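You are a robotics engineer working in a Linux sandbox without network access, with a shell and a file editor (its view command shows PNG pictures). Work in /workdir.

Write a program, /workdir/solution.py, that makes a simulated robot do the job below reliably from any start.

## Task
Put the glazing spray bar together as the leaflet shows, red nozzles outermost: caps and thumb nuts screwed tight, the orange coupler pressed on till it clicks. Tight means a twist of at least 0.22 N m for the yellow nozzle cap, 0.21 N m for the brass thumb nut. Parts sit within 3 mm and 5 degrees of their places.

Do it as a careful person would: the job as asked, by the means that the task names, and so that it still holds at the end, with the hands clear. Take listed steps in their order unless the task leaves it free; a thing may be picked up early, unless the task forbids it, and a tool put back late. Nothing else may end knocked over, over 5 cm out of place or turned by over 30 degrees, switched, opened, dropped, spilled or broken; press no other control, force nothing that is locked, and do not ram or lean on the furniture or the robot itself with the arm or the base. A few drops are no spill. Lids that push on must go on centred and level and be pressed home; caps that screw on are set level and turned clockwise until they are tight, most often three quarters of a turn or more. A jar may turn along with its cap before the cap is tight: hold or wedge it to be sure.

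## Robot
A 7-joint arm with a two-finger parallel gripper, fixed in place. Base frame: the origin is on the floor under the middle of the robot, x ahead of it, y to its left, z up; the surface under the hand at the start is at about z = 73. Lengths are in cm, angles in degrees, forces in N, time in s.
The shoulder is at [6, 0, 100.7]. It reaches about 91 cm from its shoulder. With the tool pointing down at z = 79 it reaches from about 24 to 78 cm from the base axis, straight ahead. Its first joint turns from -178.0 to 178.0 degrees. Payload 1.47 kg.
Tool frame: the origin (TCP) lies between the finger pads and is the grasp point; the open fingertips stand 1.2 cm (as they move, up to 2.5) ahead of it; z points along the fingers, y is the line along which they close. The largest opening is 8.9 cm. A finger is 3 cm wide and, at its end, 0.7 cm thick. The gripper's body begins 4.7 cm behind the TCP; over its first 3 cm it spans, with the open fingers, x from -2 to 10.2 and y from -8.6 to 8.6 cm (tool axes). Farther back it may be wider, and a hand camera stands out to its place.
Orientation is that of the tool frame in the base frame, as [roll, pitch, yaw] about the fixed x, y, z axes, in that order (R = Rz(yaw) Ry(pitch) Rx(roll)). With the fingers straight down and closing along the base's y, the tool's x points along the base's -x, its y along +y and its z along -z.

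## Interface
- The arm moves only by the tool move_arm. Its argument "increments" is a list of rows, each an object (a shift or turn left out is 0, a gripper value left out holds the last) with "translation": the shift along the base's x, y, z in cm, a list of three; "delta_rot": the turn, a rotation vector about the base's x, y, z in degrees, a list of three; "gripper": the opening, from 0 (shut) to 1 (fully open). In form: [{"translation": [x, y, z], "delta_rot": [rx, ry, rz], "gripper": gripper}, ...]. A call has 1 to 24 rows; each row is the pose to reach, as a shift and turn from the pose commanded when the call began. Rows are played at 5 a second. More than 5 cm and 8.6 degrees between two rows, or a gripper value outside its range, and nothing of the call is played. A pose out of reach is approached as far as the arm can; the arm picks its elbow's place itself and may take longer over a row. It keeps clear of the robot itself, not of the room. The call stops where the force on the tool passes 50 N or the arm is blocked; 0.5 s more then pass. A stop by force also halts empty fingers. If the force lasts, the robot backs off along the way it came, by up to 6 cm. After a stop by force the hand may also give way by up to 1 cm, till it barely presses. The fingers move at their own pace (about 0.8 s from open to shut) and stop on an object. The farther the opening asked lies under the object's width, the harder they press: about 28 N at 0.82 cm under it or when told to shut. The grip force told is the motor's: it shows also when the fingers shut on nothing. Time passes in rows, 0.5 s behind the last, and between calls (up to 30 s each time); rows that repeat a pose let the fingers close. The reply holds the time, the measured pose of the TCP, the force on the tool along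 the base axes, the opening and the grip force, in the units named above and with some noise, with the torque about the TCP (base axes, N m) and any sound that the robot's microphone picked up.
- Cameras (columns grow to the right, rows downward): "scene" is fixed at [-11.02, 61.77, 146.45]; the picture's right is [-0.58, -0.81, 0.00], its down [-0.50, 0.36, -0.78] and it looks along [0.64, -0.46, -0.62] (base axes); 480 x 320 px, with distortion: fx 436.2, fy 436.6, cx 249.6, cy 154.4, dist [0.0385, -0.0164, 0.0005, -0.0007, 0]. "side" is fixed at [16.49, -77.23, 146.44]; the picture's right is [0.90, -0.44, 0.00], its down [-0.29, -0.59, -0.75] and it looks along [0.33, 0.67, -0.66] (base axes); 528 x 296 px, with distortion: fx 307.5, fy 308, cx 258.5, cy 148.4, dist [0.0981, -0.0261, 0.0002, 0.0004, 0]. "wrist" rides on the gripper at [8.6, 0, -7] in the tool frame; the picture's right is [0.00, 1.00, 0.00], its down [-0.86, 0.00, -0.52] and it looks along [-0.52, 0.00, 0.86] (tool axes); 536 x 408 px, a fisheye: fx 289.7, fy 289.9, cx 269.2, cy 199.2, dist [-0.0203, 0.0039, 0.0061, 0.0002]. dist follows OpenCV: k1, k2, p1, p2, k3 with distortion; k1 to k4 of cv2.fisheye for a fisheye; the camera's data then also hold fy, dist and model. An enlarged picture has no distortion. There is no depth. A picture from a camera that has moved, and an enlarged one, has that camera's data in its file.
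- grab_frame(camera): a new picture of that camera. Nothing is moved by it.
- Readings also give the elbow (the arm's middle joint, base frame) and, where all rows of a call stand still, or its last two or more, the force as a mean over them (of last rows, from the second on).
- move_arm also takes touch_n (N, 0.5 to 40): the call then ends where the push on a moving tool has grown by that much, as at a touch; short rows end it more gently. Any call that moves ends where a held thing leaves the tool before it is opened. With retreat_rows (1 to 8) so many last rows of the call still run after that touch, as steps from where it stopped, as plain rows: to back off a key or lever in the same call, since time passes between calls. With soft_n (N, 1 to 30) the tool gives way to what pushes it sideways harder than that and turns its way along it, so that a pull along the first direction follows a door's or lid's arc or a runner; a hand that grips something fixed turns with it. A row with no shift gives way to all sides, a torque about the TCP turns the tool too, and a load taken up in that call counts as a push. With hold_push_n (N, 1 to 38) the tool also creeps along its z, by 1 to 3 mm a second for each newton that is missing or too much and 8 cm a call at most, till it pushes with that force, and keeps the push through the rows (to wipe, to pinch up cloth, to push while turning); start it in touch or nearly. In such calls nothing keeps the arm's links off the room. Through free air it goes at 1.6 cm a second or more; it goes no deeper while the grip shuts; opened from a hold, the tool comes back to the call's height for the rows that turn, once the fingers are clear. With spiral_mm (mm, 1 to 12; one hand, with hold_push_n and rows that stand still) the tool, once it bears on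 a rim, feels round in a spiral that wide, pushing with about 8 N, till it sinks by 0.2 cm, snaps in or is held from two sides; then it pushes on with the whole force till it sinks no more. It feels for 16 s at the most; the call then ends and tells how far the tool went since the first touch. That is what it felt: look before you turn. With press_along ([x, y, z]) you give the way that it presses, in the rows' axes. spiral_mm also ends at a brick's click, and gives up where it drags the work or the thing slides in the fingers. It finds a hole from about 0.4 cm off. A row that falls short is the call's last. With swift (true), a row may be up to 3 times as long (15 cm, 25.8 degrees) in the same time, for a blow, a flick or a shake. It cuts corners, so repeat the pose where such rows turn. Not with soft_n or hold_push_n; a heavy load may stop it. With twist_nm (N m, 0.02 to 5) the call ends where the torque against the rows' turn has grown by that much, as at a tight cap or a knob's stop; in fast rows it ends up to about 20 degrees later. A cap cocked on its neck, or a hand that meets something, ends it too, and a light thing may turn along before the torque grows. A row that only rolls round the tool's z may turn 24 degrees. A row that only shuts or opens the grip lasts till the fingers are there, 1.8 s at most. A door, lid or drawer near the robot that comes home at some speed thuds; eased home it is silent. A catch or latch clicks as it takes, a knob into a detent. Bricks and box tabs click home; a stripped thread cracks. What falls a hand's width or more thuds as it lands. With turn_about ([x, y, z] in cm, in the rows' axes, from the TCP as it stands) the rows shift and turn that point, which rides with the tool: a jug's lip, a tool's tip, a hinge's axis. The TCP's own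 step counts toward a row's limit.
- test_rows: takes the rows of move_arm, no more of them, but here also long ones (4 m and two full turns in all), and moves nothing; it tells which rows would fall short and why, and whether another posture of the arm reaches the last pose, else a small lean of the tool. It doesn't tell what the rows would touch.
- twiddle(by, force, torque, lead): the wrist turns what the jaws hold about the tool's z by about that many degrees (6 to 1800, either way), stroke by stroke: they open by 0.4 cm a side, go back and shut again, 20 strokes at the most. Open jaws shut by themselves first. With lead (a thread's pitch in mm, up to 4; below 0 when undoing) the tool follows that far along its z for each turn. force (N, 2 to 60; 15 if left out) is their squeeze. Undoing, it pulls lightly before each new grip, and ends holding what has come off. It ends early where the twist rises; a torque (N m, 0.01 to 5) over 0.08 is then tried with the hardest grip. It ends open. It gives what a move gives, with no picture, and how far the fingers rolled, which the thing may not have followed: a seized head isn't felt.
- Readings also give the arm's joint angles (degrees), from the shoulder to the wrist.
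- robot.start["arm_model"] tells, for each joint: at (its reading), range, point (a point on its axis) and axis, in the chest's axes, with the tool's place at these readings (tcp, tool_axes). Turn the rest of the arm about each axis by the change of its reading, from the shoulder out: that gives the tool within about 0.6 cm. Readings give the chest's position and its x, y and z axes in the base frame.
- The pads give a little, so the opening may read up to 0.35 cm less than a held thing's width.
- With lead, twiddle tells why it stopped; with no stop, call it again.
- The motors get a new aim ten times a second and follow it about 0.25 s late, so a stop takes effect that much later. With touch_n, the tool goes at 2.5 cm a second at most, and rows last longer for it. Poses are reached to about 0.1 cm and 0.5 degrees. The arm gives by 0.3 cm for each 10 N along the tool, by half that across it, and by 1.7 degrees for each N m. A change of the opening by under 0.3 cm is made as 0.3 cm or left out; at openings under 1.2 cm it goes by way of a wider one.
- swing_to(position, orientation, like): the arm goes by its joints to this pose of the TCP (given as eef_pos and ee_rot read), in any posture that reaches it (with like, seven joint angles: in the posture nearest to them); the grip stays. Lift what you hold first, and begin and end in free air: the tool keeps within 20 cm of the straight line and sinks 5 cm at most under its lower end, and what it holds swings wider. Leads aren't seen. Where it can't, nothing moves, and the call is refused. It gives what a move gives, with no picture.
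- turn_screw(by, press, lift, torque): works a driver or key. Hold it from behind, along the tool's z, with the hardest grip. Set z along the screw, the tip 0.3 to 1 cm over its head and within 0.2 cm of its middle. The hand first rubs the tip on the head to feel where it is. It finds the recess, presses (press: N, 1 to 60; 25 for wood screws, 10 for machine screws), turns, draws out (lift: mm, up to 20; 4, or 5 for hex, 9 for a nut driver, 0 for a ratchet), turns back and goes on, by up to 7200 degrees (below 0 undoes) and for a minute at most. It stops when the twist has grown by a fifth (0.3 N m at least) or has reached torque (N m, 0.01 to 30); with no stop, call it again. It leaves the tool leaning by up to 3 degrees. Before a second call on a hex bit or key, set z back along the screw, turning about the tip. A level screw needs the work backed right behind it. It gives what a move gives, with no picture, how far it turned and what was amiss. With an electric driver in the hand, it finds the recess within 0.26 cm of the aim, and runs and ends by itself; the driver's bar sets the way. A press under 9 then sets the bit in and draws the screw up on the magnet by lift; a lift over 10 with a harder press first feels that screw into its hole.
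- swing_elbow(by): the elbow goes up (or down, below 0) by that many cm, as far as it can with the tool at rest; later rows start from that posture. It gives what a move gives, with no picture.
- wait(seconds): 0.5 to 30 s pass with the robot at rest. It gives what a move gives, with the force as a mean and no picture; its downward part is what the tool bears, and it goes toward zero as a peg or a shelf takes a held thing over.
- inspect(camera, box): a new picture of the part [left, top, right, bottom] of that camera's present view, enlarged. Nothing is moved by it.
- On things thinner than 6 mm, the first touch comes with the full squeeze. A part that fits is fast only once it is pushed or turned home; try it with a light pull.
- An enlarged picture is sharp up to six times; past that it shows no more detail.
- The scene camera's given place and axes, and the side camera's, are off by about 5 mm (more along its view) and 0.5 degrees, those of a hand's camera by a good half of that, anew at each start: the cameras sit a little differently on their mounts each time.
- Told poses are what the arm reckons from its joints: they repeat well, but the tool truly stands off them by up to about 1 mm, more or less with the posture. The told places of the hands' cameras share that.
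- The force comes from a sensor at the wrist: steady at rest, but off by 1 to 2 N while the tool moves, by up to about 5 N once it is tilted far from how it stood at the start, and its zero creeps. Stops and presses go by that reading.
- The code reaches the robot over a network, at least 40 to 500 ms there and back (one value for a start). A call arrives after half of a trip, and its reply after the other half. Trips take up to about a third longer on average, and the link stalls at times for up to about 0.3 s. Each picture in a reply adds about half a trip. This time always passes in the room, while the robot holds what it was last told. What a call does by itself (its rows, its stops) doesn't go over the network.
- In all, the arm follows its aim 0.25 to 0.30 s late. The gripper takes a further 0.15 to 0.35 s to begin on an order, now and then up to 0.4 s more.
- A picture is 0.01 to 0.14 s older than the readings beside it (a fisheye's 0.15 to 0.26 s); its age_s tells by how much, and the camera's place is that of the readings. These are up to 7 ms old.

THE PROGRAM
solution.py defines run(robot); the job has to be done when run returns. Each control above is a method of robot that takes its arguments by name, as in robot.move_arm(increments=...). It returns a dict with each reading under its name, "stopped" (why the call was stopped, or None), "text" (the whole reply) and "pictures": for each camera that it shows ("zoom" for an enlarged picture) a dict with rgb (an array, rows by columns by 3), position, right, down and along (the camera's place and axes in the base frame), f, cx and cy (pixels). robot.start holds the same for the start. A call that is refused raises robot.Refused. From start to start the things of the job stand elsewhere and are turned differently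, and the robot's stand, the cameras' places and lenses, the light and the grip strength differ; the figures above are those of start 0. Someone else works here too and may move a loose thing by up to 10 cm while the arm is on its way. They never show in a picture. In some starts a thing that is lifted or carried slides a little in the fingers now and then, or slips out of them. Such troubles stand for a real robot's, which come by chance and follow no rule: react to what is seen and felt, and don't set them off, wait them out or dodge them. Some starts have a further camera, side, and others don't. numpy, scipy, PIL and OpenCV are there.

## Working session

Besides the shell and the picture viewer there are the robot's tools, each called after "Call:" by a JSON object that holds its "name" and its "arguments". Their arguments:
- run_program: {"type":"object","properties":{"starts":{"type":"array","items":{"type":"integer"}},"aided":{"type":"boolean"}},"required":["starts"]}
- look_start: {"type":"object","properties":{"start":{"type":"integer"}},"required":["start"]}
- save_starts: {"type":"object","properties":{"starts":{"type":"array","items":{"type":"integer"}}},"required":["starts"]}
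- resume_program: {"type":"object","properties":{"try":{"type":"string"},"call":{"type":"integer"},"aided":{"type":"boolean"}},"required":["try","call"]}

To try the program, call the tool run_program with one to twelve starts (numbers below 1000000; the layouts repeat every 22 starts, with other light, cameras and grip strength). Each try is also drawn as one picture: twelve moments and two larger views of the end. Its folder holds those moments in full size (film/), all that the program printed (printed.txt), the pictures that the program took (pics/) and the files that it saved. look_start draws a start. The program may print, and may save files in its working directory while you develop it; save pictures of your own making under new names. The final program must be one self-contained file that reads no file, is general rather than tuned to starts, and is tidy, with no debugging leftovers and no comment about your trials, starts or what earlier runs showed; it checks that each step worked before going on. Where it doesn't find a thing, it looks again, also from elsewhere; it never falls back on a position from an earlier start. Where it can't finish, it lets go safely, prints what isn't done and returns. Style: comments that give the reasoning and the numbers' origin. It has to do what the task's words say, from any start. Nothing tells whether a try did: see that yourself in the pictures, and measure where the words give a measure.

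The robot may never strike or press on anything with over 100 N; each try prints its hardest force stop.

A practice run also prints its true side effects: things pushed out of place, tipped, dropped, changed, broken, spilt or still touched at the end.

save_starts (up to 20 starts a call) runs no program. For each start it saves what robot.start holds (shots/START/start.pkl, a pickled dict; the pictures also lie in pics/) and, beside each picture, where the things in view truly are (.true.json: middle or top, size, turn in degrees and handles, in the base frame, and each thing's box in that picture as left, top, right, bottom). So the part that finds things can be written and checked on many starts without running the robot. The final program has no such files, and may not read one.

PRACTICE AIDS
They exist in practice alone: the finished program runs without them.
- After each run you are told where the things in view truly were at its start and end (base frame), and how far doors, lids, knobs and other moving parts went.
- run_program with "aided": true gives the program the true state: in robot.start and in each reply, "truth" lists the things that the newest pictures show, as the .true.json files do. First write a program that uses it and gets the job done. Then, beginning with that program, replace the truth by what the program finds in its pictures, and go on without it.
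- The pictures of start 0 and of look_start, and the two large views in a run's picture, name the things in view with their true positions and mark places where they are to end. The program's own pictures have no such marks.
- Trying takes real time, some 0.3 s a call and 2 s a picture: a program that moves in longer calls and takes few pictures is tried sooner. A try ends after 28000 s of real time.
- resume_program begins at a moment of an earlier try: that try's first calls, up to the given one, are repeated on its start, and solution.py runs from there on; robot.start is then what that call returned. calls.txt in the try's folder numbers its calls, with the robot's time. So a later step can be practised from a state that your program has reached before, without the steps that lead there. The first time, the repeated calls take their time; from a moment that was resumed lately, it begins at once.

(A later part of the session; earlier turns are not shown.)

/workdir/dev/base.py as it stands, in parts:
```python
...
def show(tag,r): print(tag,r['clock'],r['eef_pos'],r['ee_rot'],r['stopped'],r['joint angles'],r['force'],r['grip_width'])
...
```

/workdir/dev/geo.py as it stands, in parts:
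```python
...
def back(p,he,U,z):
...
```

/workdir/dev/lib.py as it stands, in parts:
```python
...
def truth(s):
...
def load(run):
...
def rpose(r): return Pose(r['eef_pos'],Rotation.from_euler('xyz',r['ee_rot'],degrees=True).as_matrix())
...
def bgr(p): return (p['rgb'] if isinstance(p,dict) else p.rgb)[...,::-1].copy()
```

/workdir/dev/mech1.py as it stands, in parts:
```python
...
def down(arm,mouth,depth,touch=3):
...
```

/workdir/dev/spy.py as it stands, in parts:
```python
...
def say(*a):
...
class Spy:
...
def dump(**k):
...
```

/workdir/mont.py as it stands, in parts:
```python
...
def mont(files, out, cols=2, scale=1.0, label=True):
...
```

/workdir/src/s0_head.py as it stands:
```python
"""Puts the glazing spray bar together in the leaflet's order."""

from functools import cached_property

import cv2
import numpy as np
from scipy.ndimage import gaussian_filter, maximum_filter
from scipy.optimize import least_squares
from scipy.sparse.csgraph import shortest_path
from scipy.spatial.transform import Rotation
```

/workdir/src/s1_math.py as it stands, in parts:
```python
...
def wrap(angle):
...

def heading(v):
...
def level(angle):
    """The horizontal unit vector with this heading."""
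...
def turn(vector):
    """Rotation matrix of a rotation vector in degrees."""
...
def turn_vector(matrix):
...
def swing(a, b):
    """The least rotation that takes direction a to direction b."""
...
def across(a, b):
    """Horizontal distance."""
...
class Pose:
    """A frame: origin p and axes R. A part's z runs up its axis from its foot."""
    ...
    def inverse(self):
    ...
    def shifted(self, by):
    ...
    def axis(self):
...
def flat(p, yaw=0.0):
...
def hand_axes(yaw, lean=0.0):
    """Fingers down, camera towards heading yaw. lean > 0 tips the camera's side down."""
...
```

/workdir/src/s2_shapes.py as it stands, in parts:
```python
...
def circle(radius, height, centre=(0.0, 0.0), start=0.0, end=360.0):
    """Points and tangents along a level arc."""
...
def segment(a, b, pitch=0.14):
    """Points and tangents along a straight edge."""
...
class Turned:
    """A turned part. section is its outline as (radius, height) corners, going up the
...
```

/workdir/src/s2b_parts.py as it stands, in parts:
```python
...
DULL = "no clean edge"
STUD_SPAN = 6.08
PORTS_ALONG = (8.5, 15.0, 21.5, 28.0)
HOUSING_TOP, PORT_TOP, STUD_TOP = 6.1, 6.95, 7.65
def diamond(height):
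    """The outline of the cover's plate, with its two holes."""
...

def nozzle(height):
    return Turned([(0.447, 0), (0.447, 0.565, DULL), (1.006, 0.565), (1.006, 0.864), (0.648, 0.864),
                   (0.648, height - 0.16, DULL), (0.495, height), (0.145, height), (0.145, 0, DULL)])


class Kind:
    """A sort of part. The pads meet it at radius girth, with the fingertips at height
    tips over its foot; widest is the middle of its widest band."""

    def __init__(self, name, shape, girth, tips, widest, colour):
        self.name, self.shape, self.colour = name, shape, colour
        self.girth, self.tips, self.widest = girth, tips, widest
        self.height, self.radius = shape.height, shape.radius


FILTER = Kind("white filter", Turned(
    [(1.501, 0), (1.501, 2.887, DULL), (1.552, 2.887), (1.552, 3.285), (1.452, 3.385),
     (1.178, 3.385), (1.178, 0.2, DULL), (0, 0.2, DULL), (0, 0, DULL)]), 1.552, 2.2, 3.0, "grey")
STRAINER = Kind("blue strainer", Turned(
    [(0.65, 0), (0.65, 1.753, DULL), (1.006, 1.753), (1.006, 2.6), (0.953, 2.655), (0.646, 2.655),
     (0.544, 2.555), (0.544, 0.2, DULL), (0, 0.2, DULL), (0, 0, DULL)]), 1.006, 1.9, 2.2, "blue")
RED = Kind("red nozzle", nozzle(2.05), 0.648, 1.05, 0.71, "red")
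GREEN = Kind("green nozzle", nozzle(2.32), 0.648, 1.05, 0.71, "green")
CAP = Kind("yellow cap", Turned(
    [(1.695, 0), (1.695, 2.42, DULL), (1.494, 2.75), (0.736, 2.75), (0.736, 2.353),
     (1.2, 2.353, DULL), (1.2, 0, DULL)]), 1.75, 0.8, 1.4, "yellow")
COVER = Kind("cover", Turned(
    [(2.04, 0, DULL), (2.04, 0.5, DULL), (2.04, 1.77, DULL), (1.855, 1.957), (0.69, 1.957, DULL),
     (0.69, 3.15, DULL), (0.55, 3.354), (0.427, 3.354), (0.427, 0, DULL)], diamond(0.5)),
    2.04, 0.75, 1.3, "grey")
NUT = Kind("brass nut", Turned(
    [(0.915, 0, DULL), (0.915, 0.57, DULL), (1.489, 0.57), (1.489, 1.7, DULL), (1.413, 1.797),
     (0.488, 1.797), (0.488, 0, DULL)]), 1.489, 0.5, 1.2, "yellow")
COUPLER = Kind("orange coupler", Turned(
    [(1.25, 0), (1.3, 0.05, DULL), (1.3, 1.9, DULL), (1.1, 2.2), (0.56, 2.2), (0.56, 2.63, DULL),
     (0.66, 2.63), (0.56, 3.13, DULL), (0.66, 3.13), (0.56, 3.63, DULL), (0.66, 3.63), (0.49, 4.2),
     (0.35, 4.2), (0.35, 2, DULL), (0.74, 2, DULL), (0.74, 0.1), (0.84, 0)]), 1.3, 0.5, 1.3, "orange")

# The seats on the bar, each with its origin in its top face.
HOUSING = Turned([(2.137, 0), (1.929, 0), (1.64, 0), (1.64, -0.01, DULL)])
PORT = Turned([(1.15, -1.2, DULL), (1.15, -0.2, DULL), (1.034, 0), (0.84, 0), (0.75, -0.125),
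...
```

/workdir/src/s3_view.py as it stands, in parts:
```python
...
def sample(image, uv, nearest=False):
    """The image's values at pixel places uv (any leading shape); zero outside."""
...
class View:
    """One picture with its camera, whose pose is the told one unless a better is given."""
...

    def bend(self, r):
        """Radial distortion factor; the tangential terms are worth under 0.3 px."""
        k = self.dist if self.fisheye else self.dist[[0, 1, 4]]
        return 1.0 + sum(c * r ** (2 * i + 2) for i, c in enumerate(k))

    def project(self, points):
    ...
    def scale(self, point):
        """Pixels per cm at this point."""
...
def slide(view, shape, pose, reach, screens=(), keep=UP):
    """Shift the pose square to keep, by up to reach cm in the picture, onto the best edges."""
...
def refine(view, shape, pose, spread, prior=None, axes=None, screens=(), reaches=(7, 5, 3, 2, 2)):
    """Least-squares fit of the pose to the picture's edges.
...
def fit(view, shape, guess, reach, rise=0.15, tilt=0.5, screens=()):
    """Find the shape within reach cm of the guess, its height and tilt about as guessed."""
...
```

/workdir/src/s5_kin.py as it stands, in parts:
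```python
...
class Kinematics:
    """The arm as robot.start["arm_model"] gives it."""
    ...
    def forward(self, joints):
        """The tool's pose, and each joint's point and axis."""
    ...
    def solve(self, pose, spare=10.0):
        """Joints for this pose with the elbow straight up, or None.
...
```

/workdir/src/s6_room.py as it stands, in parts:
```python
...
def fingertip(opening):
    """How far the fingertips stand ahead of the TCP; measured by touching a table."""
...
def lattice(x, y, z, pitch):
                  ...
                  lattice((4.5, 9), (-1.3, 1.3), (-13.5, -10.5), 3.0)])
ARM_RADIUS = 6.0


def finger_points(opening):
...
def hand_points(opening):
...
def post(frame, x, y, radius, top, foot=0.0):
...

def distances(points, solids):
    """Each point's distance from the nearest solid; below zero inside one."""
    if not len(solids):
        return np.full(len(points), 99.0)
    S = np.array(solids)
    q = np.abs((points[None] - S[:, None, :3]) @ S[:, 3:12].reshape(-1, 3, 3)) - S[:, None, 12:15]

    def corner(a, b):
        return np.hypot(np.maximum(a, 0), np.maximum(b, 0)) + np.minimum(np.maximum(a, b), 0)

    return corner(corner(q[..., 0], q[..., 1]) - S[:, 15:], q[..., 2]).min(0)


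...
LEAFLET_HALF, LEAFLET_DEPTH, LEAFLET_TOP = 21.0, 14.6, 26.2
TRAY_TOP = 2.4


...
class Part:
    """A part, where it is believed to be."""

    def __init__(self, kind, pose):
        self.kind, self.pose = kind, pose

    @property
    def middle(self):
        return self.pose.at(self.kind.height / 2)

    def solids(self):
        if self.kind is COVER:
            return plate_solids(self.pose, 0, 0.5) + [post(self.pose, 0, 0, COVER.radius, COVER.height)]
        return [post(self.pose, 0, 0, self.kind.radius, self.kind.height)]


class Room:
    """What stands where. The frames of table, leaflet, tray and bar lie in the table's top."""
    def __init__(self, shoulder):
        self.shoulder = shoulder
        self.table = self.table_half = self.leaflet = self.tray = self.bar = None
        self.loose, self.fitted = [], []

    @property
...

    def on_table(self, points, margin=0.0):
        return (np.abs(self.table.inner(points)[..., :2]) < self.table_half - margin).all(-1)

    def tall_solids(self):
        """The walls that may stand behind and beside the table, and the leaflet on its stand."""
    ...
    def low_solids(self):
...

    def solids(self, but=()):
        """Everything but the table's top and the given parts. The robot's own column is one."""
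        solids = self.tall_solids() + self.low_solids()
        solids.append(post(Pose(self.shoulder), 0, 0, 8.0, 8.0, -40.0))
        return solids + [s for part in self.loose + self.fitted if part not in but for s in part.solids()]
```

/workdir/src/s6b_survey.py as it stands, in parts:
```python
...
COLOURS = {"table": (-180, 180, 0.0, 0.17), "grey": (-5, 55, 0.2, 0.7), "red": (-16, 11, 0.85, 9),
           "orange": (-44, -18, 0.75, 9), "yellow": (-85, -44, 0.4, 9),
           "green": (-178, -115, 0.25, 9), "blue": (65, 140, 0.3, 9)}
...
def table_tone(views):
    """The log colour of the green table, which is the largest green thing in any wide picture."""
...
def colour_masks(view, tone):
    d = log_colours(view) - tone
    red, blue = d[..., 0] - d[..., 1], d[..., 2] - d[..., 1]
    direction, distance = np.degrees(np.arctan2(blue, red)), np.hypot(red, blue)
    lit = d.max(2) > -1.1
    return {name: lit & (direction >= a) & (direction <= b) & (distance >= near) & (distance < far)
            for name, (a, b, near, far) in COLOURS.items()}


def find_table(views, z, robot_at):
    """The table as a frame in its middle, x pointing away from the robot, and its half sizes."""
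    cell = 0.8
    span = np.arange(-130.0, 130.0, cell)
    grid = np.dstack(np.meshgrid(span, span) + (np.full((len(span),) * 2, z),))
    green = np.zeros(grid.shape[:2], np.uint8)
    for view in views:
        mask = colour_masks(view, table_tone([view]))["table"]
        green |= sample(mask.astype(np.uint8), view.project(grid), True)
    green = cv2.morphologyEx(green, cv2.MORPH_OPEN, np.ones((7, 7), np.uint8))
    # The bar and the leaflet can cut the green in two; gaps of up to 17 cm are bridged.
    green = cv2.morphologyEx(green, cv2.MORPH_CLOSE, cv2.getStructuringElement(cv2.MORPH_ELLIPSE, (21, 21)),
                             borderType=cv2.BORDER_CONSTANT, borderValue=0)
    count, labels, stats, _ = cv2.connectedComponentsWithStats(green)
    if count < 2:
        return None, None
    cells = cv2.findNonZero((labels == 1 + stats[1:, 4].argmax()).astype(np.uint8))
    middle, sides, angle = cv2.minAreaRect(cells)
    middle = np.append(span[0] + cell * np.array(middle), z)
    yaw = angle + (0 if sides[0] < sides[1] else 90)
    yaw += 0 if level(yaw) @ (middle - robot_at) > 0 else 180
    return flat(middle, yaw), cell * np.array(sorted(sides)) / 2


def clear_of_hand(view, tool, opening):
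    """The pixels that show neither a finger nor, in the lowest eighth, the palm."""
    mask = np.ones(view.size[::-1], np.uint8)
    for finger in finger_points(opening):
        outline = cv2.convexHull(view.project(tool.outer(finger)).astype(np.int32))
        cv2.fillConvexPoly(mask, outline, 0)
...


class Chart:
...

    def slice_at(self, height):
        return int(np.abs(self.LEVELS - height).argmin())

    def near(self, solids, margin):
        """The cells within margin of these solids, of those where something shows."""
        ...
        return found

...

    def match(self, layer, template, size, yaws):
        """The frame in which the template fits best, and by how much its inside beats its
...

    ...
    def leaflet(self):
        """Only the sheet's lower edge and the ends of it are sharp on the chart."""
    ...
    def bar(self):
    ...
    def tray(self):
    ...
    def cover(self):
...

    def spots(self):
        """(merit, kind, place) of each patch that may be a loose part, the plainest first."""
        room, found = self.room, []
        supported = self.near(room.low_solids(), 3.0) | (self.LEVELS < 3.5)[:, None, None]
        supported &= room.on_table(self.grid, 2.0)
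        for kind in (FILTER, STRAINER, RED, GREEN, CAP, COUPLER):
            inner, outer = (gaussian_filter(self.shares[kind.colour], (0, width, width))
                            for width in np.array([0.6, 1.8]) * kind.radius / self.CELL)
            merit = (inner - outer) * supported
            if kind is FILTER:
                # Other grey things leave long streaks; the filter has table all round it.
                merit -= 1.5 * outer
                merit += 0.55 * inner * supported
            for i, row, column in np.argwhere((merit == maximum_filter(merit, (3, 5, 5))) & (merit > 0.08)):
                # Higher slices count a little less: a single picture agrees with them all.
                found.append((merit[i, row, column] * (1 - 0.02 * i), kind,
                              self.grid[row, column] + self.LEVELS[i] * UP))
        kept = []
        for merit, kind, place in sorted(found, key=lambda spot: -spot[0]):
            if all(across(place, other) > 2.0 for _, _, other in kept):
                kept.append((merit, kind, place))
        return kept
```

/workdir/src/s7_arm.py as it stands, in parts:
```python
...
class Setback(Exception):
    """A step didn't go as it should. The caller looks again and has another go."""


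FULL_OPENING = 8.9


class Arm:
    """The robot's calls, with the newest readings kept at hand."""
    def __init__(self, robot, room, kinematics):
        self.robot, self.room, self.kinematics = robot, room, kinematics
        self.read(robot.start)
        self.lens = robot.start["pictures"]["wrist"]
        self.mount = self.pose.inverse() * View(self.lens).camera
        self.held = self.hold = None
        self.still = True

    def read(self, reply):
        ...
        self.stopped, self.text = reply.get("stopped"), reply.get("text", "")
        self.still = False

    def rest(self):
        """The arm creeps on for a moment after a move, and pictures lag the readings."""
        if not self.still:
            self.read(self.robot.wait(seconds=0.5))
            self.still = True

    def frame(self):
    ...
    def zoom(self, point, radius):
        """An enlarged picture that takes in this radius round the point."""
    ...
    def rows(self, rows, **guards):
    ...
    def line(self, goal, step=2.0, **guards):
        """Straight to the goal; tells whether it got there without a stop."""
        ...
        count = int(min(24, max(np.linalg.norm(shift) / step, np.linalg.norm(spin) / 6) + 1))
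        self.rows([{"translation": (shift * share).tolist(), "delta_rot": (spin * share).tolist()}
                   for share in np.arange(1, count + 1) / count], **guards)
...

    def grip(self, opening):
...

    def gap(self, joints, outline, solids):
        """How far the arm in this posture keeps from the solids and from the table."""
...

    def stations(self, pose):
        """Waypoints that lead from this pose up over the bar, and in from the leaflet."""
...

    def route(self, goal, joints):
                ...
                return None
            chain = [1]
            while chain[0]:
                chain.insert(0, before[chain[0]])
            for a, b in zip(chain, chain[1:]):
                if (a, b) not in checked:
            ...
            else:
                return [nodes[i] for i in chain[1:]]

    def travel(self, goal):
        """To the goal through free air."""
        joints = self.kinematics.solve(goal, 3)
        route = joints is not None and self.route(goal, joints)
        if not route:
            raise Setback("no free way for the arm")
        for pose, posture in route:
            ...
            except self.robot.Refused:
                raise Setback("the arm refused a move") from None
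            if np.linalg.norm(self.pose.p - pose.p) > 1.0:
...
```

```bash
cd /workdir && python3 - <<'E'
s=open('src/s6b_survey.py').read()
a=s.index("def clear_of_hand"); b=s.index("    def slice_at")
s=s[:a]+'''def covered(view, clouds, margin):
    """The pixels that these convex clouds of points cover, and margin pixels round them."""
    mask = np.zeros(view.size[::-1], np.uint8)
    for points in clouds:
        cv2.fillConvexPoly(mask, cv2.convexHull(view.project(points).round().astype(np.int32)), 1)
    return cv2.dilate(mask, np.ones((2 * margin + 1,) * 2, np.uint8)) > 0


class Chart:
    """Level slices through the air over the table. Each cell holds the share of the pictures
    that show each colour there; only on a thing's own surface do they all agree.

    sights are pairs of a view and the tool's pose. Fingers, palm (the picture's lowest
    seventh) and leaflet are left out, and the grey of the known solids.
    """

    CELL = 0.35
    LEVELS = 0.5 + 0.95 * np.arange(11)

    def __init__(self, room, sights, known=(), leaflet=None):
        self.room = room
        x, y = (np.arange(-half, half, self.CELL) for half in room.table_half)
        self.grid = room.table.outer(np.dstack(np.meshgrid(x, y) + (np.zeros((len(y), len(x))),)))
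        votes = np.zeros((len(self.LEVELS), len(y), len(x), len(COLOURS) + 1), np.float32)
        for view, tool in sights:
            masks = colour_masks(view, room.tone)
            masks["grey"] &= ~covered(view, [corners(solid) for solid in known], 4)
            counts = ~covered(view, [tool.outer(finger) for finger in finger_points(FULL_OPENING)], 8)
            counts[int(0.85 * len(counts)):] = False
            if leaflet:
                counts &= ~covered(view, [leaflet.outer(LEAFLET_OUTLINE)], 0)
            layers = (np.dstack([*masks.values(), counts]) & counts[..., None]).astype(np.uint8)
            for slice_votes, height in zip(votes, self.LEVELS):
                points = self.grid + height * UP
                # Pictures from straight above count most: they are sharpest and hide least.
                way = points - view.camera.p
                weight = (way[..., 2] ** 2 / (way ** 2).sum(2)) ** 3
                slice_votes += sample(layers, view.project(points), True) * weight[..., None]
        self.shares = {name: votes[..., i] / (votes[..., -1] + 0.01) for i, name in enumerate(COLOURS)}
        self.things = (votes[..., -1] - votes[..., 0]) / (votes[..., -1] + 0.01)

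'''+s[b:]
a=s.index("    def near"); b=s.index("    def match(self")
s=s[:a]+s[b:]
a=s.index("    def spots")
s=s[:a]+'''    def spots(self):
        """(merit, kind, place) of each patch that may be a loose part, the plainest first."""
        room, found = self.room, []
        for kind in (FILTER, STRAINER, RED, GREEN, CAP, COUPLER):
            inner, outer = (gaussian_filter(self.shares[kind.colour], (0, width, width))
                            for width in np.array([0.6, 1.8]) * kind.radius / self.CELL)
            # The rims of other things look grey too, so grey has to stand out more.
            merit = inner - 2 * outer if kind is FILTER else inner - outer
            for i, row, column in np.argwhere((merit == maximum_filter(merit, (1, 5, 5))) & (merit > 0.12)):
                place = self.grid[row, column] + self.LEVELS[i] * UP
                borne = self.LEVELS[i] < room.support(place) + 3.5
                if borne and room.on_table(place, 2.5):
                    found.append((merit[i, row, column], kind, place))
        kept = []
        for merit, kind, place in sorted(found, key=lambda spot: -spot[0]):
            # A patch also shows, fainter, aslant over and under the part.
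            if all(across(place, other) > 2.0 + (kind is sort and merit < 0.8 * more) * abs(place[2] - other[2])
                   for more, sort, other in kept):
                kept.append((merit, kind, place))
        return kept
'''
open('src/s6b_survey.py','w').write(s)
s=open('src/s6_room.py').read()
s=s.replace('''def distances(points''','''def corners(solid):
    """Points that span a solid."""
    box = lattice(*((-half, half) for half in solid[12:15]), 8.0)
    rim = np.array([solid[15] * level(angle) for angle in range(0, 360, 30)])
    return Pose(solid[:3], solid[3:12].reshape(3, 3)).outer((box[:, None] + rim).reshape(-1, 3))


def distances(points''')
s=s.replace('''TRAY_TOP = 2.4
''','''LEAFLET_OUTLINE = lattice((0, 1), (-1, 1), (0, 1), 0.5) * [LEAFLET_DEPTH, LEAFLET_HALF, 0]
LEAFLET_OUTLINE = np.vstack([LEAFLET_OUTLINE * [1.25, 1, 1],
                             LEAFLET_OUTLINE + LEAFLET_OUTLINE[:, :1] * UP * LEAFLET_TOP / LEAFLET_DEPTH])
TRAY_TOP = 2.4
''')
s=s.replace("ARM_RADIUS = 6.0\n","ARM_RADIUS = 6.0\nFULL_OPENING = 8.9\n")
s=s.replace("self.leaflet = self.tray = self.bar = None","self.tone = self.leaflet = self.tray = self.bar = None")
s=s.replace('''    def solids(self, but''','''    def support(self, place):
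        """How high over the table the tray or the bar is at this place."""
        heights = np.arange(0.05, 8.0, 0.1)
        inside = distances(np.c_[np.tile(place[:2], (len(heights), 1)), self.z + heights], self.low_solids()) < 0
        return heights[inside].max() + 0.05 if inside.any() else 0.0

    def solids(self, but''')
open('src/s6_room.py','w').write(s)
s=open('src/s7_arm.py').read().replace("FULL_OPENING = 8.9\n\n\n","")
open('src/s7_arm.py','w').write(s)
E
cat > tmp/q.py <<'E'
import sys; sys.path+=['dev']
from lib import *
for s in (0,3,6,8):
    st=pickle.load(open(f'runs/006_start{s}/start.pkl','rb')); K=Kinematics(st); room=Room(K.shoulder)
    L=[l for l in pickle.load(open(f'runs/006_start{s}/log.pkl','rb')) if l['tag']=='survey']; V=[View(l) for l in L]; S=[(v,rpose(l['r'])) for v,l in zip(V,L)]
    room.table,room.table_half=find_table(V,73.,K.shoulder); room.tone=table_tone(V)
    t0=time.time(); C=Chart(room,S); t1=time.time()
    m,room.leaflet=C.leaflet(); m,room.tray=C.tray(); m,room.bar=C.bar(); T=truth(s)
    m,c=Chart(room,S,room.low_solids(),room.leaflet).cover(); print(s,'cover',round(m,2))
    o=[]
    for m,k,p in Chart(room,S,room.low_solids()+Part(COVER,c).solids(),room.leaflet).spots():
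        t=min(T,key=lambda t:across(t['centre'],p)); d=across(t['centre'],p); o.append(f"{k.colour[:4]}{m:.2f}@{p[2]-73:.1f}"+(f"={t['name'].split()[-1][:4]}{d:.1f}" if d<3 else f"?{room.table.inner(p)[:2].round().astype(int).tolist()}"))
    print('  ',len(o),*o[:26]); print(' time',round(t1-t0,1),round(time.time()-t1,1))
E
python3 tmp/q.py
```

```text
0 cover 0.83
   18 yell0.65@1.5=cap0.2 blue0.64@2.4=stra0.1 blue0.64@1.5=stra0.5 blue0.63@2.4=stra0.3 blue0.63@1.5=stra0.2 oran0.61@1.5?[-22, -47] yell0.59@0.5=cap0.3 red0.56@0.5=nozz0.3 yell0.55@0.5=cap0.2 red0.54@0.5=nozz0.4 yell0.52@0.5?[-1, -4] yell0.50@0.5=cap0.5 yell0.50@0.5=nut0.1 grey0.45@3.3=filt0.2 gree0.42@0.5=nozz0.1 gree0.31@0.5=nozz0.1 grey0.18@3.3?[7, -62] grey0.13@3.3?[11, -29]
 time 0.8 3.6
3 cover 0.8
   15 yell0.64@0.5=cap0.1 blue0.62@1.5=stra0.1 blue0.61@1.5=stra0.2 yell0.60@0.5=cap0.2 blue0.60@1.5=stra0.1 gree0.59@0.5=nozz0.1 oran0.59@0.5?[-10, -51] blue0.58@1.5=stra0.2 yell0.58@1.5=cap0.3 yell0.54@0.5=cap0.2 yell0.52@0.5=nut0.1 red0.52@0.5=nozz0.1 red0.52@0.5=nozz0.1 gree0.52@0.5=nozz0.0 grey0.42@2.4=filt0.2
 time 0.8 3.6
6 cover 0.88
   17 blue0.63@2.4=stra0.3 blue0.63@2.4=stra0.1 blue0.63@1.5=stra0.3 oran0.59@0.5?[-23, -27] blue0.59@1.5=stra0.1 yell0.59@0.5=cap0.2 yell0.58@1.5=cap0.2 gree0.58@1.5=nozz0.4 red0.57@2.4=nozz0.0 yell0.53@0.5=cap0.2 yell0.50@0.5=cap0.3 yell0.48@0.5?[-28, -36] red0.46@1.5=nozz0.5 grey0.46@3.3=filt0.2 gree0.35@0.5=nozz0.3 yell0.29@0.5=nut0.3 grey0.13@0.5?[18, -13]
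 time 0.7 3.4
8 cover 0.86
   16 yell0.65@1.5=cap0.2 yell0.65@1.5=cap0.2 yell0.64@1.5=cap0.1 blue0.64@2.4=stra0.1 blue0.63@2.4=stra0.2 blue0.63@2.4=stra0.1 oran0.62@1.5?[-32, -31] yell0.62@1.5=cap0.2 blue0.60@2.4=stra0.1 gree0.58@1.5=nozz0.4 red0.57@0.5=nozz0.2 red0.56@1.5=nozz0.4 yell0.52@1.5?[1, -33] yell0.51@0.5=nut0.2 grey0.46@3.3=filt0.2 gree0.40@1.5=nozz0.3
 time 0.7 3.6
```

```bash
cd /workdir && cat > tmp/q.py <<'E'
import sys; sys.path+=['dev']
from lib import *
s=3
st=pickle.load(open(f'runs/006_start{s}/start.pkl','rb')); K=Kinematics(st); room=Room(K.shoulder)
L=[l for l in pickle.load(open(f'runs/006_start{s}/log.pkl','rb')) if l['tag']=='survey']; V=[View(l) for l in L]; tone=table_tone(V)
ims=[]
for v in V:
    im=bgr(v); 
    ims.append(im)
print([(t['name'],t['centre']) for t in truth(3) if 'nut' in t['name']])
mont([ims[i][:300] for i in (0,1,6,7)],'tmp/a.png',2,1.4)
E
python3 tmp/q.py
```

```text
[('brass thumb nut', [69.5, 26.7, 73.9])]
```

View /workdir/tmp/a.png

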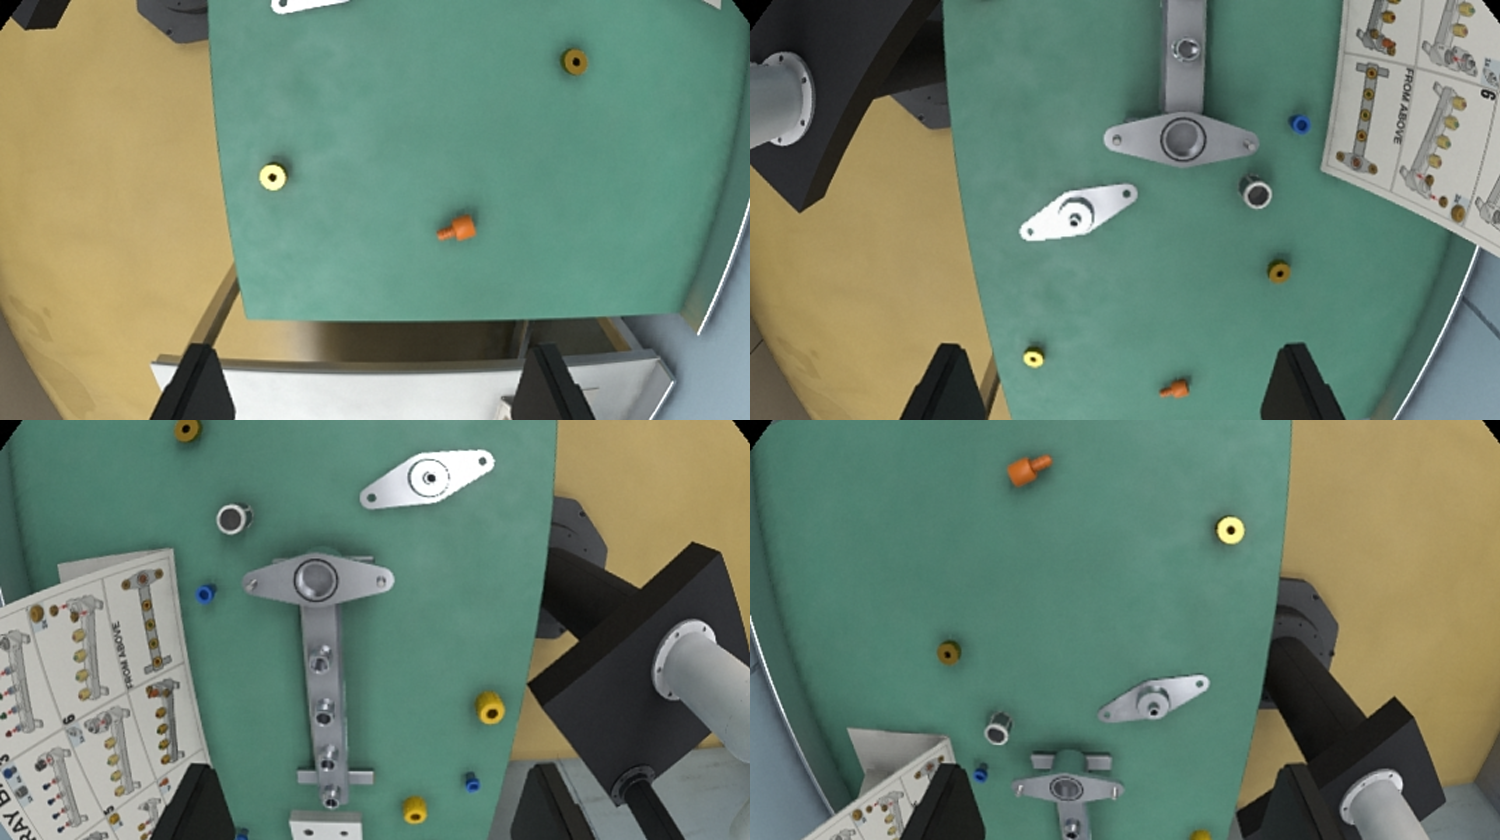

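```bash
cd /workdir && python3 - <<'E'
s=open('src/s6b_survey.py').read()
a=s.index("    return {name: lit &"); b=s.index("def find_table")
s=s[:a]+'''    masks = {name: lit & (direction >= a) & (direction <= b) & (distance >= near) & (distance < far)
             for name, (a, b, near, far) in COLOURS.items()}
    # Brass that mirrors the lamp is burnt out to a pale yellow.
    glare = (view.rgb[..., 1] > 190) & (blue < 0.02) & (red > 0.2) & (red < 0.75)
    masks["yellow"] |= glare
    masks["grey"] &= ~glare
    return masks


'''+s[b:]
open('src/s6b_survey.py','w').write(s)
E
cat > tmp/q.py <<'E'
import sys; sys.path+=['dev']
from lib import *
ims=[]
for s,i in ((3,0),(3,7),(6,1),(0,5)):
    L=[l for l in pickle.load(open(f'runs/006_start{s}/log.pkl','rb')) if l['tag']=='survey']; V=[View(l) for l in L]; tone=table_tone(V)
    m=colour_masks(V[i],tone); im=np.zeros_like(V[i].rgb)
    for n,c in dict(table=(0,60,0),grey=(150,150,150),red=(0,0,255),orange=(0,128,255),yellow=(0,255,255),green=(0,255,0),blue=(255,80,0)).items(): im[m[n]]=c
    ims.append(im[:300])
mont(ims,'tmp/a.png',2,1.2)
E
python3 tmp/q.py
```

```text
(no output)
```

View /workdir/tmp/a.png

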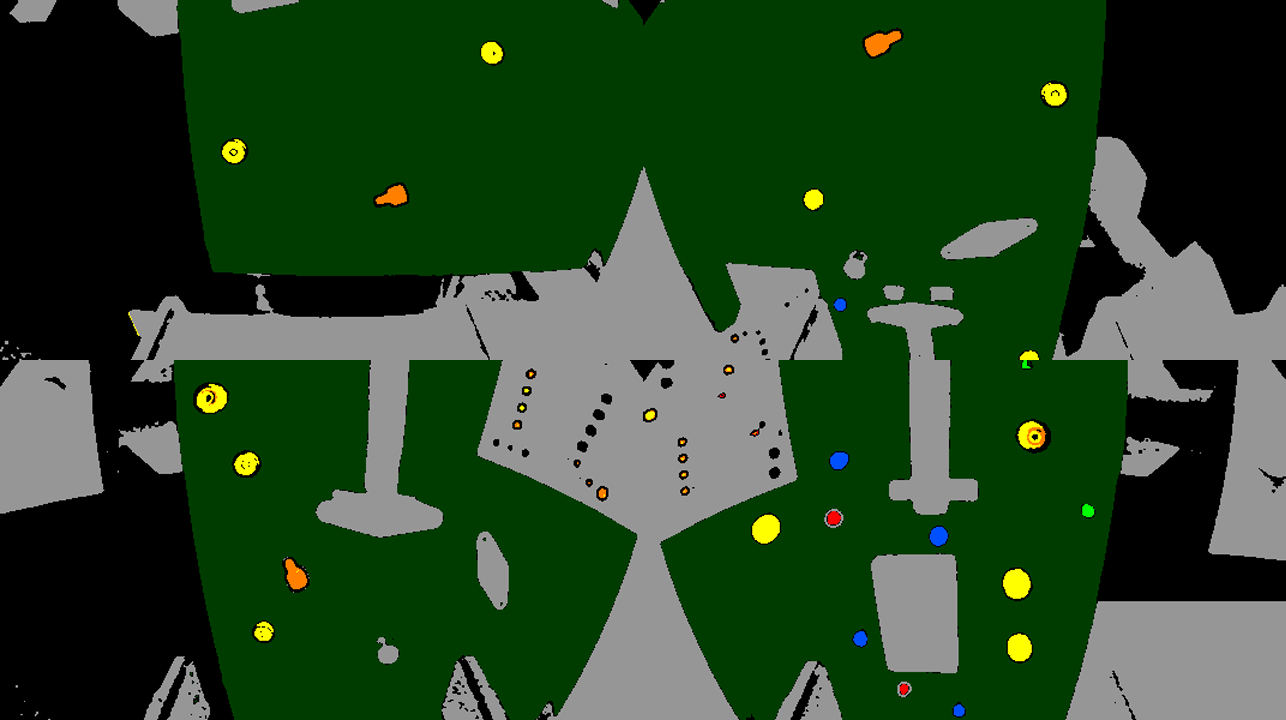

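```bash
cd /workdir && python3 - <<'E'
s=open('src/s2b_parts.py').read()
a=s.index("def nozzle(height)")
s=s[:a]+'''def nozzle(height):
    return Turned([(0.45, 0), (0.45, 0.6, DULL), (1.0, 0.6), (1.0, 0.9), (0.645, 0.9),
                   (0.645, height - 0.16, DULL), (0.495, height), (0.145, height), (0.145, 0, DULL)])


class Kind:
    """A sort of part.

    Upright it is held at radius girth, with the fingertips at height tips over its foot.
    Toppled it is held by its widest band, which lies between the two heights of band.
    rests are the tilts at which it can lie on the table.
    """

    def __init__(self, name, colour, section, girth, tips, band, rests):
        self.name, self.colour, self.shape = name, colour, section
        self.girth, self.tips, self.band, self.rests = girth, tips, band, rests
        self.height, self.radius = section.height, section.radius

    def foot_height(self, tilt):
        """How high its foot's middle is over the ground that it lies on with this tilt."""
        return (self.shape.section @ [np.sin(np.radians(tilt)), -np.cos(np.radians(tilt))]).max()


FILTER = Kind("white filter", "grey", Turned(
    [(1.5, 0), (1.5, 2.9, DULL), (1.55, 2.9), (1.55, 3.3), (1.45, 3.4), (1.18, 3.4),
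     (1.18, 0.2, DULL), (0, 0.2, DULL), (0, 0, DULL)]), 1.55, 2.0, (1.0, 3.3), (0, 89, 180))
STRAINER = Kind("blue strainer", "blue", Turned(
    [(0.65, 0), (0.65, 1.8, DULL), (1.0, 1.8), (1.0, 2.65), (0.95, 2.7), (0.645, 2.7), (0.545, 2.6),
     (0.545, 0.2, DULL), (0, 0.2, DULL), (0, 0, DULL)]), 1.0, 2.0, (1.8, 2.65), (0, 79, 90, 180))
RED = Kind("red nozzle", "red", nozzle(2.1), 0.645, 1.1, (0.6, 0.9), (0, 43, 109, 180))
GREEN = Kind("green nozzle", "green", nozzle(2.4), 0.645, 1.1, (0.6, 0.9), (0, 43, 105, 180))
CAP = Kind("yellow cap", "yellow", Turned(
    [(1.695, 0), (1.695, 2.45, DULL), (1.494, 2.78), (0.736, 2.78), (0.736, 2.38),
     (1.2, 2.38, DULL), (1.2, 0)]), 1.75, 0.7, (0.3, 2.3), (0, 90, 180))
COVER = Kind("cover", "grey", Turned(
    [(2.04, 0, DULL), (2.04, 0.5, DULL), (2.04, 1.8, DULL), (1.855, 1.98), (0.69, 1.98, DULL),
     (0.69, 3.2, DULL), (0.55, 3.38), (0.427, 3.38), (0.427, 0, DULL)], diamond(0.5)),
    2.04, 0.75, (0.5, 1.8), (0,))
NUT = Kind("brass nut", "yellow", Turned(
    [(0.915, 0, DULL), (0.915, 0.57, DULL), (1.49, 0.57), (1.49, 1.7, DULL), (1.413, 1.8),
     (0.488, 1.8), (0.488, 0)]), 1.49, 0.5, (0.6, 1.7), (0, 45, 90, 180))
# Held by its barbs, the coupler has the fingertips over its shoulder, where they can push.
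COUPLER = Kind("orange coupler", "orange", Turned(
    [(1.25, 0), (1.3, 0.05, DULL), (1.3, 1.9, DULL), (1.1, 2.2), (0.56, 2.2), (0.56, 2.63, DULL),
     (0.66, 2.63), (0.56, 3.13, DULL), (0.66, 3.13), (0.56, 3.63, DULL), (0.66, 3.63), (0.49, 4.2),
     (0.35, 4.2), (0.35, 2, DULL), (0.74, 2, DULL), (0.74, 0.1), (0.84, 0)]),
    0.66, 2.4, (0.3, 1.9), (0, 90))

# The openings and studs of the bar, each with its origin in its top face.
HOUSING = Turned([(2.137, 0), (1.929, 0), (1.64, 0), (1.64, -0.01, DULL)])
PORT = Turned([(1.15, -1.2, DULL), (1.15, -0.2, DULL), (1.034, 0), (0.84, 0), (0.75, -0.125),
               (0.75, -1.2, DULL)])
STUD = Turned([(0.4, -0.9, DULL), (0.4, -0.12, DULL), (0.295, 0), (0, 0, DULL), (0, -0.9, DULL)])


class Seat:
    """Where one part goes, in the bar's frame.

    home is the height of its foot when it is in place, thread how far screwing draws it
    down. The hand aims at the shape mark, which has its origin at height level. under is
    the seat whose part this one covers.
    """

    def __init__(self, kind, x, y, home, mark, height, under=None, thread=0.0):
        self.kind, self.under, self.thread = kind, under, thread
        self.home, self.mark, self.mark_at = Pose([x, y, home]), mark, Pose([x, y, height])
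        self.mouth = max(height + mark.height, under.home.p[2] + under.kind.height if under else 0)
        self.done = False


def leaflet_steps():
    """The seats in the leaflet's order."""
    sieve = Seat(FILTER, 0, 0, HOUSING_TOP - 1.4, HOUSING, HOUSING_TOP)
    strainers = [Seat(STRAINER, x, 0, PORT_TOP - 1.8, PORT, PORT_TOP) for x in PORTS_ALONG]
    nozzles = [Seat(kind, x, 0, PORT_TOP + 0.3, STRAINER.shape, PORT_TOP - 1.8, under)
               for kind, x, under in zip((RED, GREEN, GREEN, RED), PORTS_ALONG, strainers)]
    caps = [Seat(CAP, x, 0, PORT_TOP - 1.15, under.kind.shape, PORT_TOP + 0.3, under, 0.55)
            for x, under in zip(PORTS_ALONG, nozzles)]
    cover = Seat(COVER, 0, 0, HOUSING_TOP, HOUSING, HOUSING_TOP, sieve)
    nuts = [Seat(NUT, 0, y, HOUSING_TOP + 0.5, STUD, STUD_TOP, thread=0.5) for y in (-STUD_SPAN, STUD_SPAN)]
    coupler = Seat(COUPLER, 0, 0, HOUSING_TOP + 1.98, COVER.shape, HOUSING_TOP, cover)
    return [sieve, *strainers, *nozzles, *caps, cover, *nuts, coupler]
'''
open('src/s2b_parts.py','w').write(s)

s=open('src/s3_view.py').read()
s=s.replace('''    def bend(self, r):''','''    def shrunk(self, factor):
        """The same picture, smaller, for a coarse search."""
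        small = copy(self)
        small.__dict__.pop("smooth", None)
        small.__dict__.pop("edge_field", None)
        small.rgb = cv2.resize(self.rgb, None, fx=factor, fy=factor, interpolation=cv2.INTER_AREA)
        small.size = np.array(small.rgb.shape[1::-1])
        small.f, small.centre = self.f * factor, (self.centre + 0.5) * factor - 0.5
        return small

    def bend(self, r):''')
open('src/s3_view.py','w').write(s)
s=open('src/s0_head.py').read().replace("from functools","from copy import copy\nfrom functools")
open('src/s0_head.py','w').write(s)

s=open('src/s6_room.py').read()
s=s.replace('''    """A part, where it is believed to be."""

    def __init__(self, kind, pose):
        self.kind, self.pose = kind, pose
''','''    """A part, where it is believed to be: from afar at first, and exactly once it is examined."""

    def __init__(self, kind, pose, examined=True):
        self.kind, self.pose, self.examined = kind, pose, examined
''')
s=s.replace('''        return [post(self.pose, 0, 0, self.kind.radius, self.kind.height)]
''','''        if self.examined:
            return [post(self.pose, 0, 0, self.kind.radius, self.kind.height)]
        # From afar its place is good to 0.4 cm, and it may be lying on its side.
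        return [post(self.pose, 0, 0, max(self.kind.radius, self.kind.height / 2) + 0.4, self.kind.height)]
''')
s=s.replace("        self.loose, self.fitted = [], []\n","        self.loose, self.seats = [], leaflet_steps()\n")
s=s.replace('''    def on_table(self''','''    @property
    def fitted(self):
        return [Part(seat.kind, self.bar * seat.home) for seat in self.seats if seat.done and self.bar]

    def on_table(self''')
open('src/s6_room.py','w').write(s)
E
cat > src/s6c_examine.py <<'E'


# ---------------------------------------------------------------- a close look at one part

def colour_share(view, masks, kind, pose):
    """How much of the part's widest band has the part's colour in the picture."""
    band = circle(0.85 * kind.radius, kind.band[1] - 0.15)[0]
    if kind is COVER:
        band = segment([0, -5, 0.5], [0, 5, 0.5])[0]
    return sample(masks[kind.colour].astype(np.uint8), view.project(pose.outer(band)), True).mean()


def lies(kind, pose, grounds):
    """The ways in which a part of this kind may lie with its middle over the same spot."""
    middle = pose.at(kind.height / 2)
    for ground in grounds:
        for tilt in kind.rests:
            for yaw in range(0, 360, 360 if tilt in (0, 180) else 15):
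                axes = turn(UP * yaw) @ turn([0, tilt, 0])
                foot = middle - axes[:, 2] * kind.height / 2
                yield Pose([foot[0], foot[1], ground + kind.foot_height(tilt)], axes)


def examine(view, part, room):
    """What the part is and how it lies: (merit, kind, pose). A right fit earns 0.55 to 0.9."""
    masks = colour_masks(view, room.tone)
    kinds = (CAP, NUT) if part.kind.colour == "yellow" else (part.kind,)
    support = room.support(part.middle)
    small = view.shrunk(min(1.0, 20.0 / view.scale(part.middle)))

    def settle(kind, guess, picture, reaches):
        free = 0.6 if support else 0.15
        lying = 8 if 5 < guess.tilt < 175 or kind is COVER else 0
        pose, merit = refine(picture, kind.shape, guess, [2, 2, free, 4, 4, lying], reaches=reaches)
        return merit * min(1.0, 0.3 + 1.5 * colour_share(view, masks, kind, pose)), kind, pose

    def best(guesses, keep):
        slid = sorted(((*slide(small, kind.shape, guess, 1.7), kind) for kind, guess in guesses),
                      key=lambda found: -found[1])
        coarse = sorted((settle(kind, pose, small, (5, 3, 2)) for pose, _, kind in slid[:3 * keep]),
                        key=lambda found: -found[0])
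        return max((settle(kind, pose, view, (7, 5, 3, 2, 2)) for _, kind, pose in coarse[:keep]),
                   key=lambda found: found[0])

    expected = best([(kind, part.pose) for kind in kinds], 2)
    if expected[0] > 0.72 or part.kind is COVER:
        return expected
    guesses = [(kind, pose) for kind in kinds for pose in lies(kind, part.pose, {room.z, room.z + support})]
    if support and part.kind in (STRAINER, RED, GREEN):
        # It may hang in a hole, by its head or flange.
        guesses.append((part.kind, Pose([*part.middle[:2], room.z + support - part.kind.band[0]])))
    other = best(guesses, 5)
    return other if other[0] > expected[0] + 0.03 else expected
E
cat > src/s8_plan.py <<'E'


# ---------------------------------------------------------------- choosing grasps and places

PAD_HALF = 1.5
# Leaning farther, the camera (32 degrees) or the hand's body (-62) would meet the table.
LEANS = range(-62, 33, 2)


def backed_off(pose, share=1.0):
    """The pose from which the hand looks at a part and closes in on it."""
    return pose.shifted(share * (2.5 * UP - 3.0 * pose.axis))


class Grasp:
    """The tool's pose round a part of this width. Unless the part can go straight to its
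    seat, it is put down again with the hand at lean_after, from drop cm over the table."""

    def __init__(self, pose, width, merit=0.0, lean_after=None, drop=0.0):
        self.pose, self.width, self.merit = pose, width, merit
        self.lean_after, self.drop = lean_after, drop
        self.opening = width + 1.1


def upright_grasps(part, lean):
    """Along the part's axis, or leaning, which adds reach; then only the pad's lower corner
    goes round the part."""
    kind, width = part.kind, 2 * part.kind.girth
    for yaw in range(0, 360, 15):
        axes = swing(UP, part.pose.axis) @ hand_axes(yaw, lean)
        side = np.sign(lean)
        corner = part.pose.at(kind.tips) + 0.6 * side * level(yaw)
        pose = Pose(corner - axes @ [PAD_HALF * side, 0, fingertip(width)], axes)
        # With the fingers along the cover's length, the camera sees both of its holes.
        merit = 0.5 * abs(axes[:, 1] @ part.pose.R[:, 1]) if kind is COVER else 0.0
        yield Grasp(pose, width, merit, lean or None)


def turning_grasps(part, rest):
    """Across a toppled part, such that a change of the hand's lean brings it to the tilt rest."""
    kind, pose, width = part.kind, part.pose, 2 * part.kind.radius
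    change, floor = pose.tilt - rest, pose.p[2] - kind.foot_height(pose.tilt)
    if pose.tilt > 168:
        ways = [(yaw, side) for yaw in range(0, 360, 30) for side in (1, -1)]
    else:
        ways = [(heading(pose.axis), 1), (heading(pose.axis) + 180, -1)]
    # Where the part meets the pad: along its band, across the pad, and back from the tip.
    low, high = kind.band[0] + 0.15, kind.band[1] - 0.15
    along, x, depth = (a.ravel() for a in np.meshgrid(
        np.linspace(low, high, 5), np.linspace(-1.15, 1.15, 24), np.linspace(0.25, 1.0, 7)))

    def corner_height(lean, tilt):
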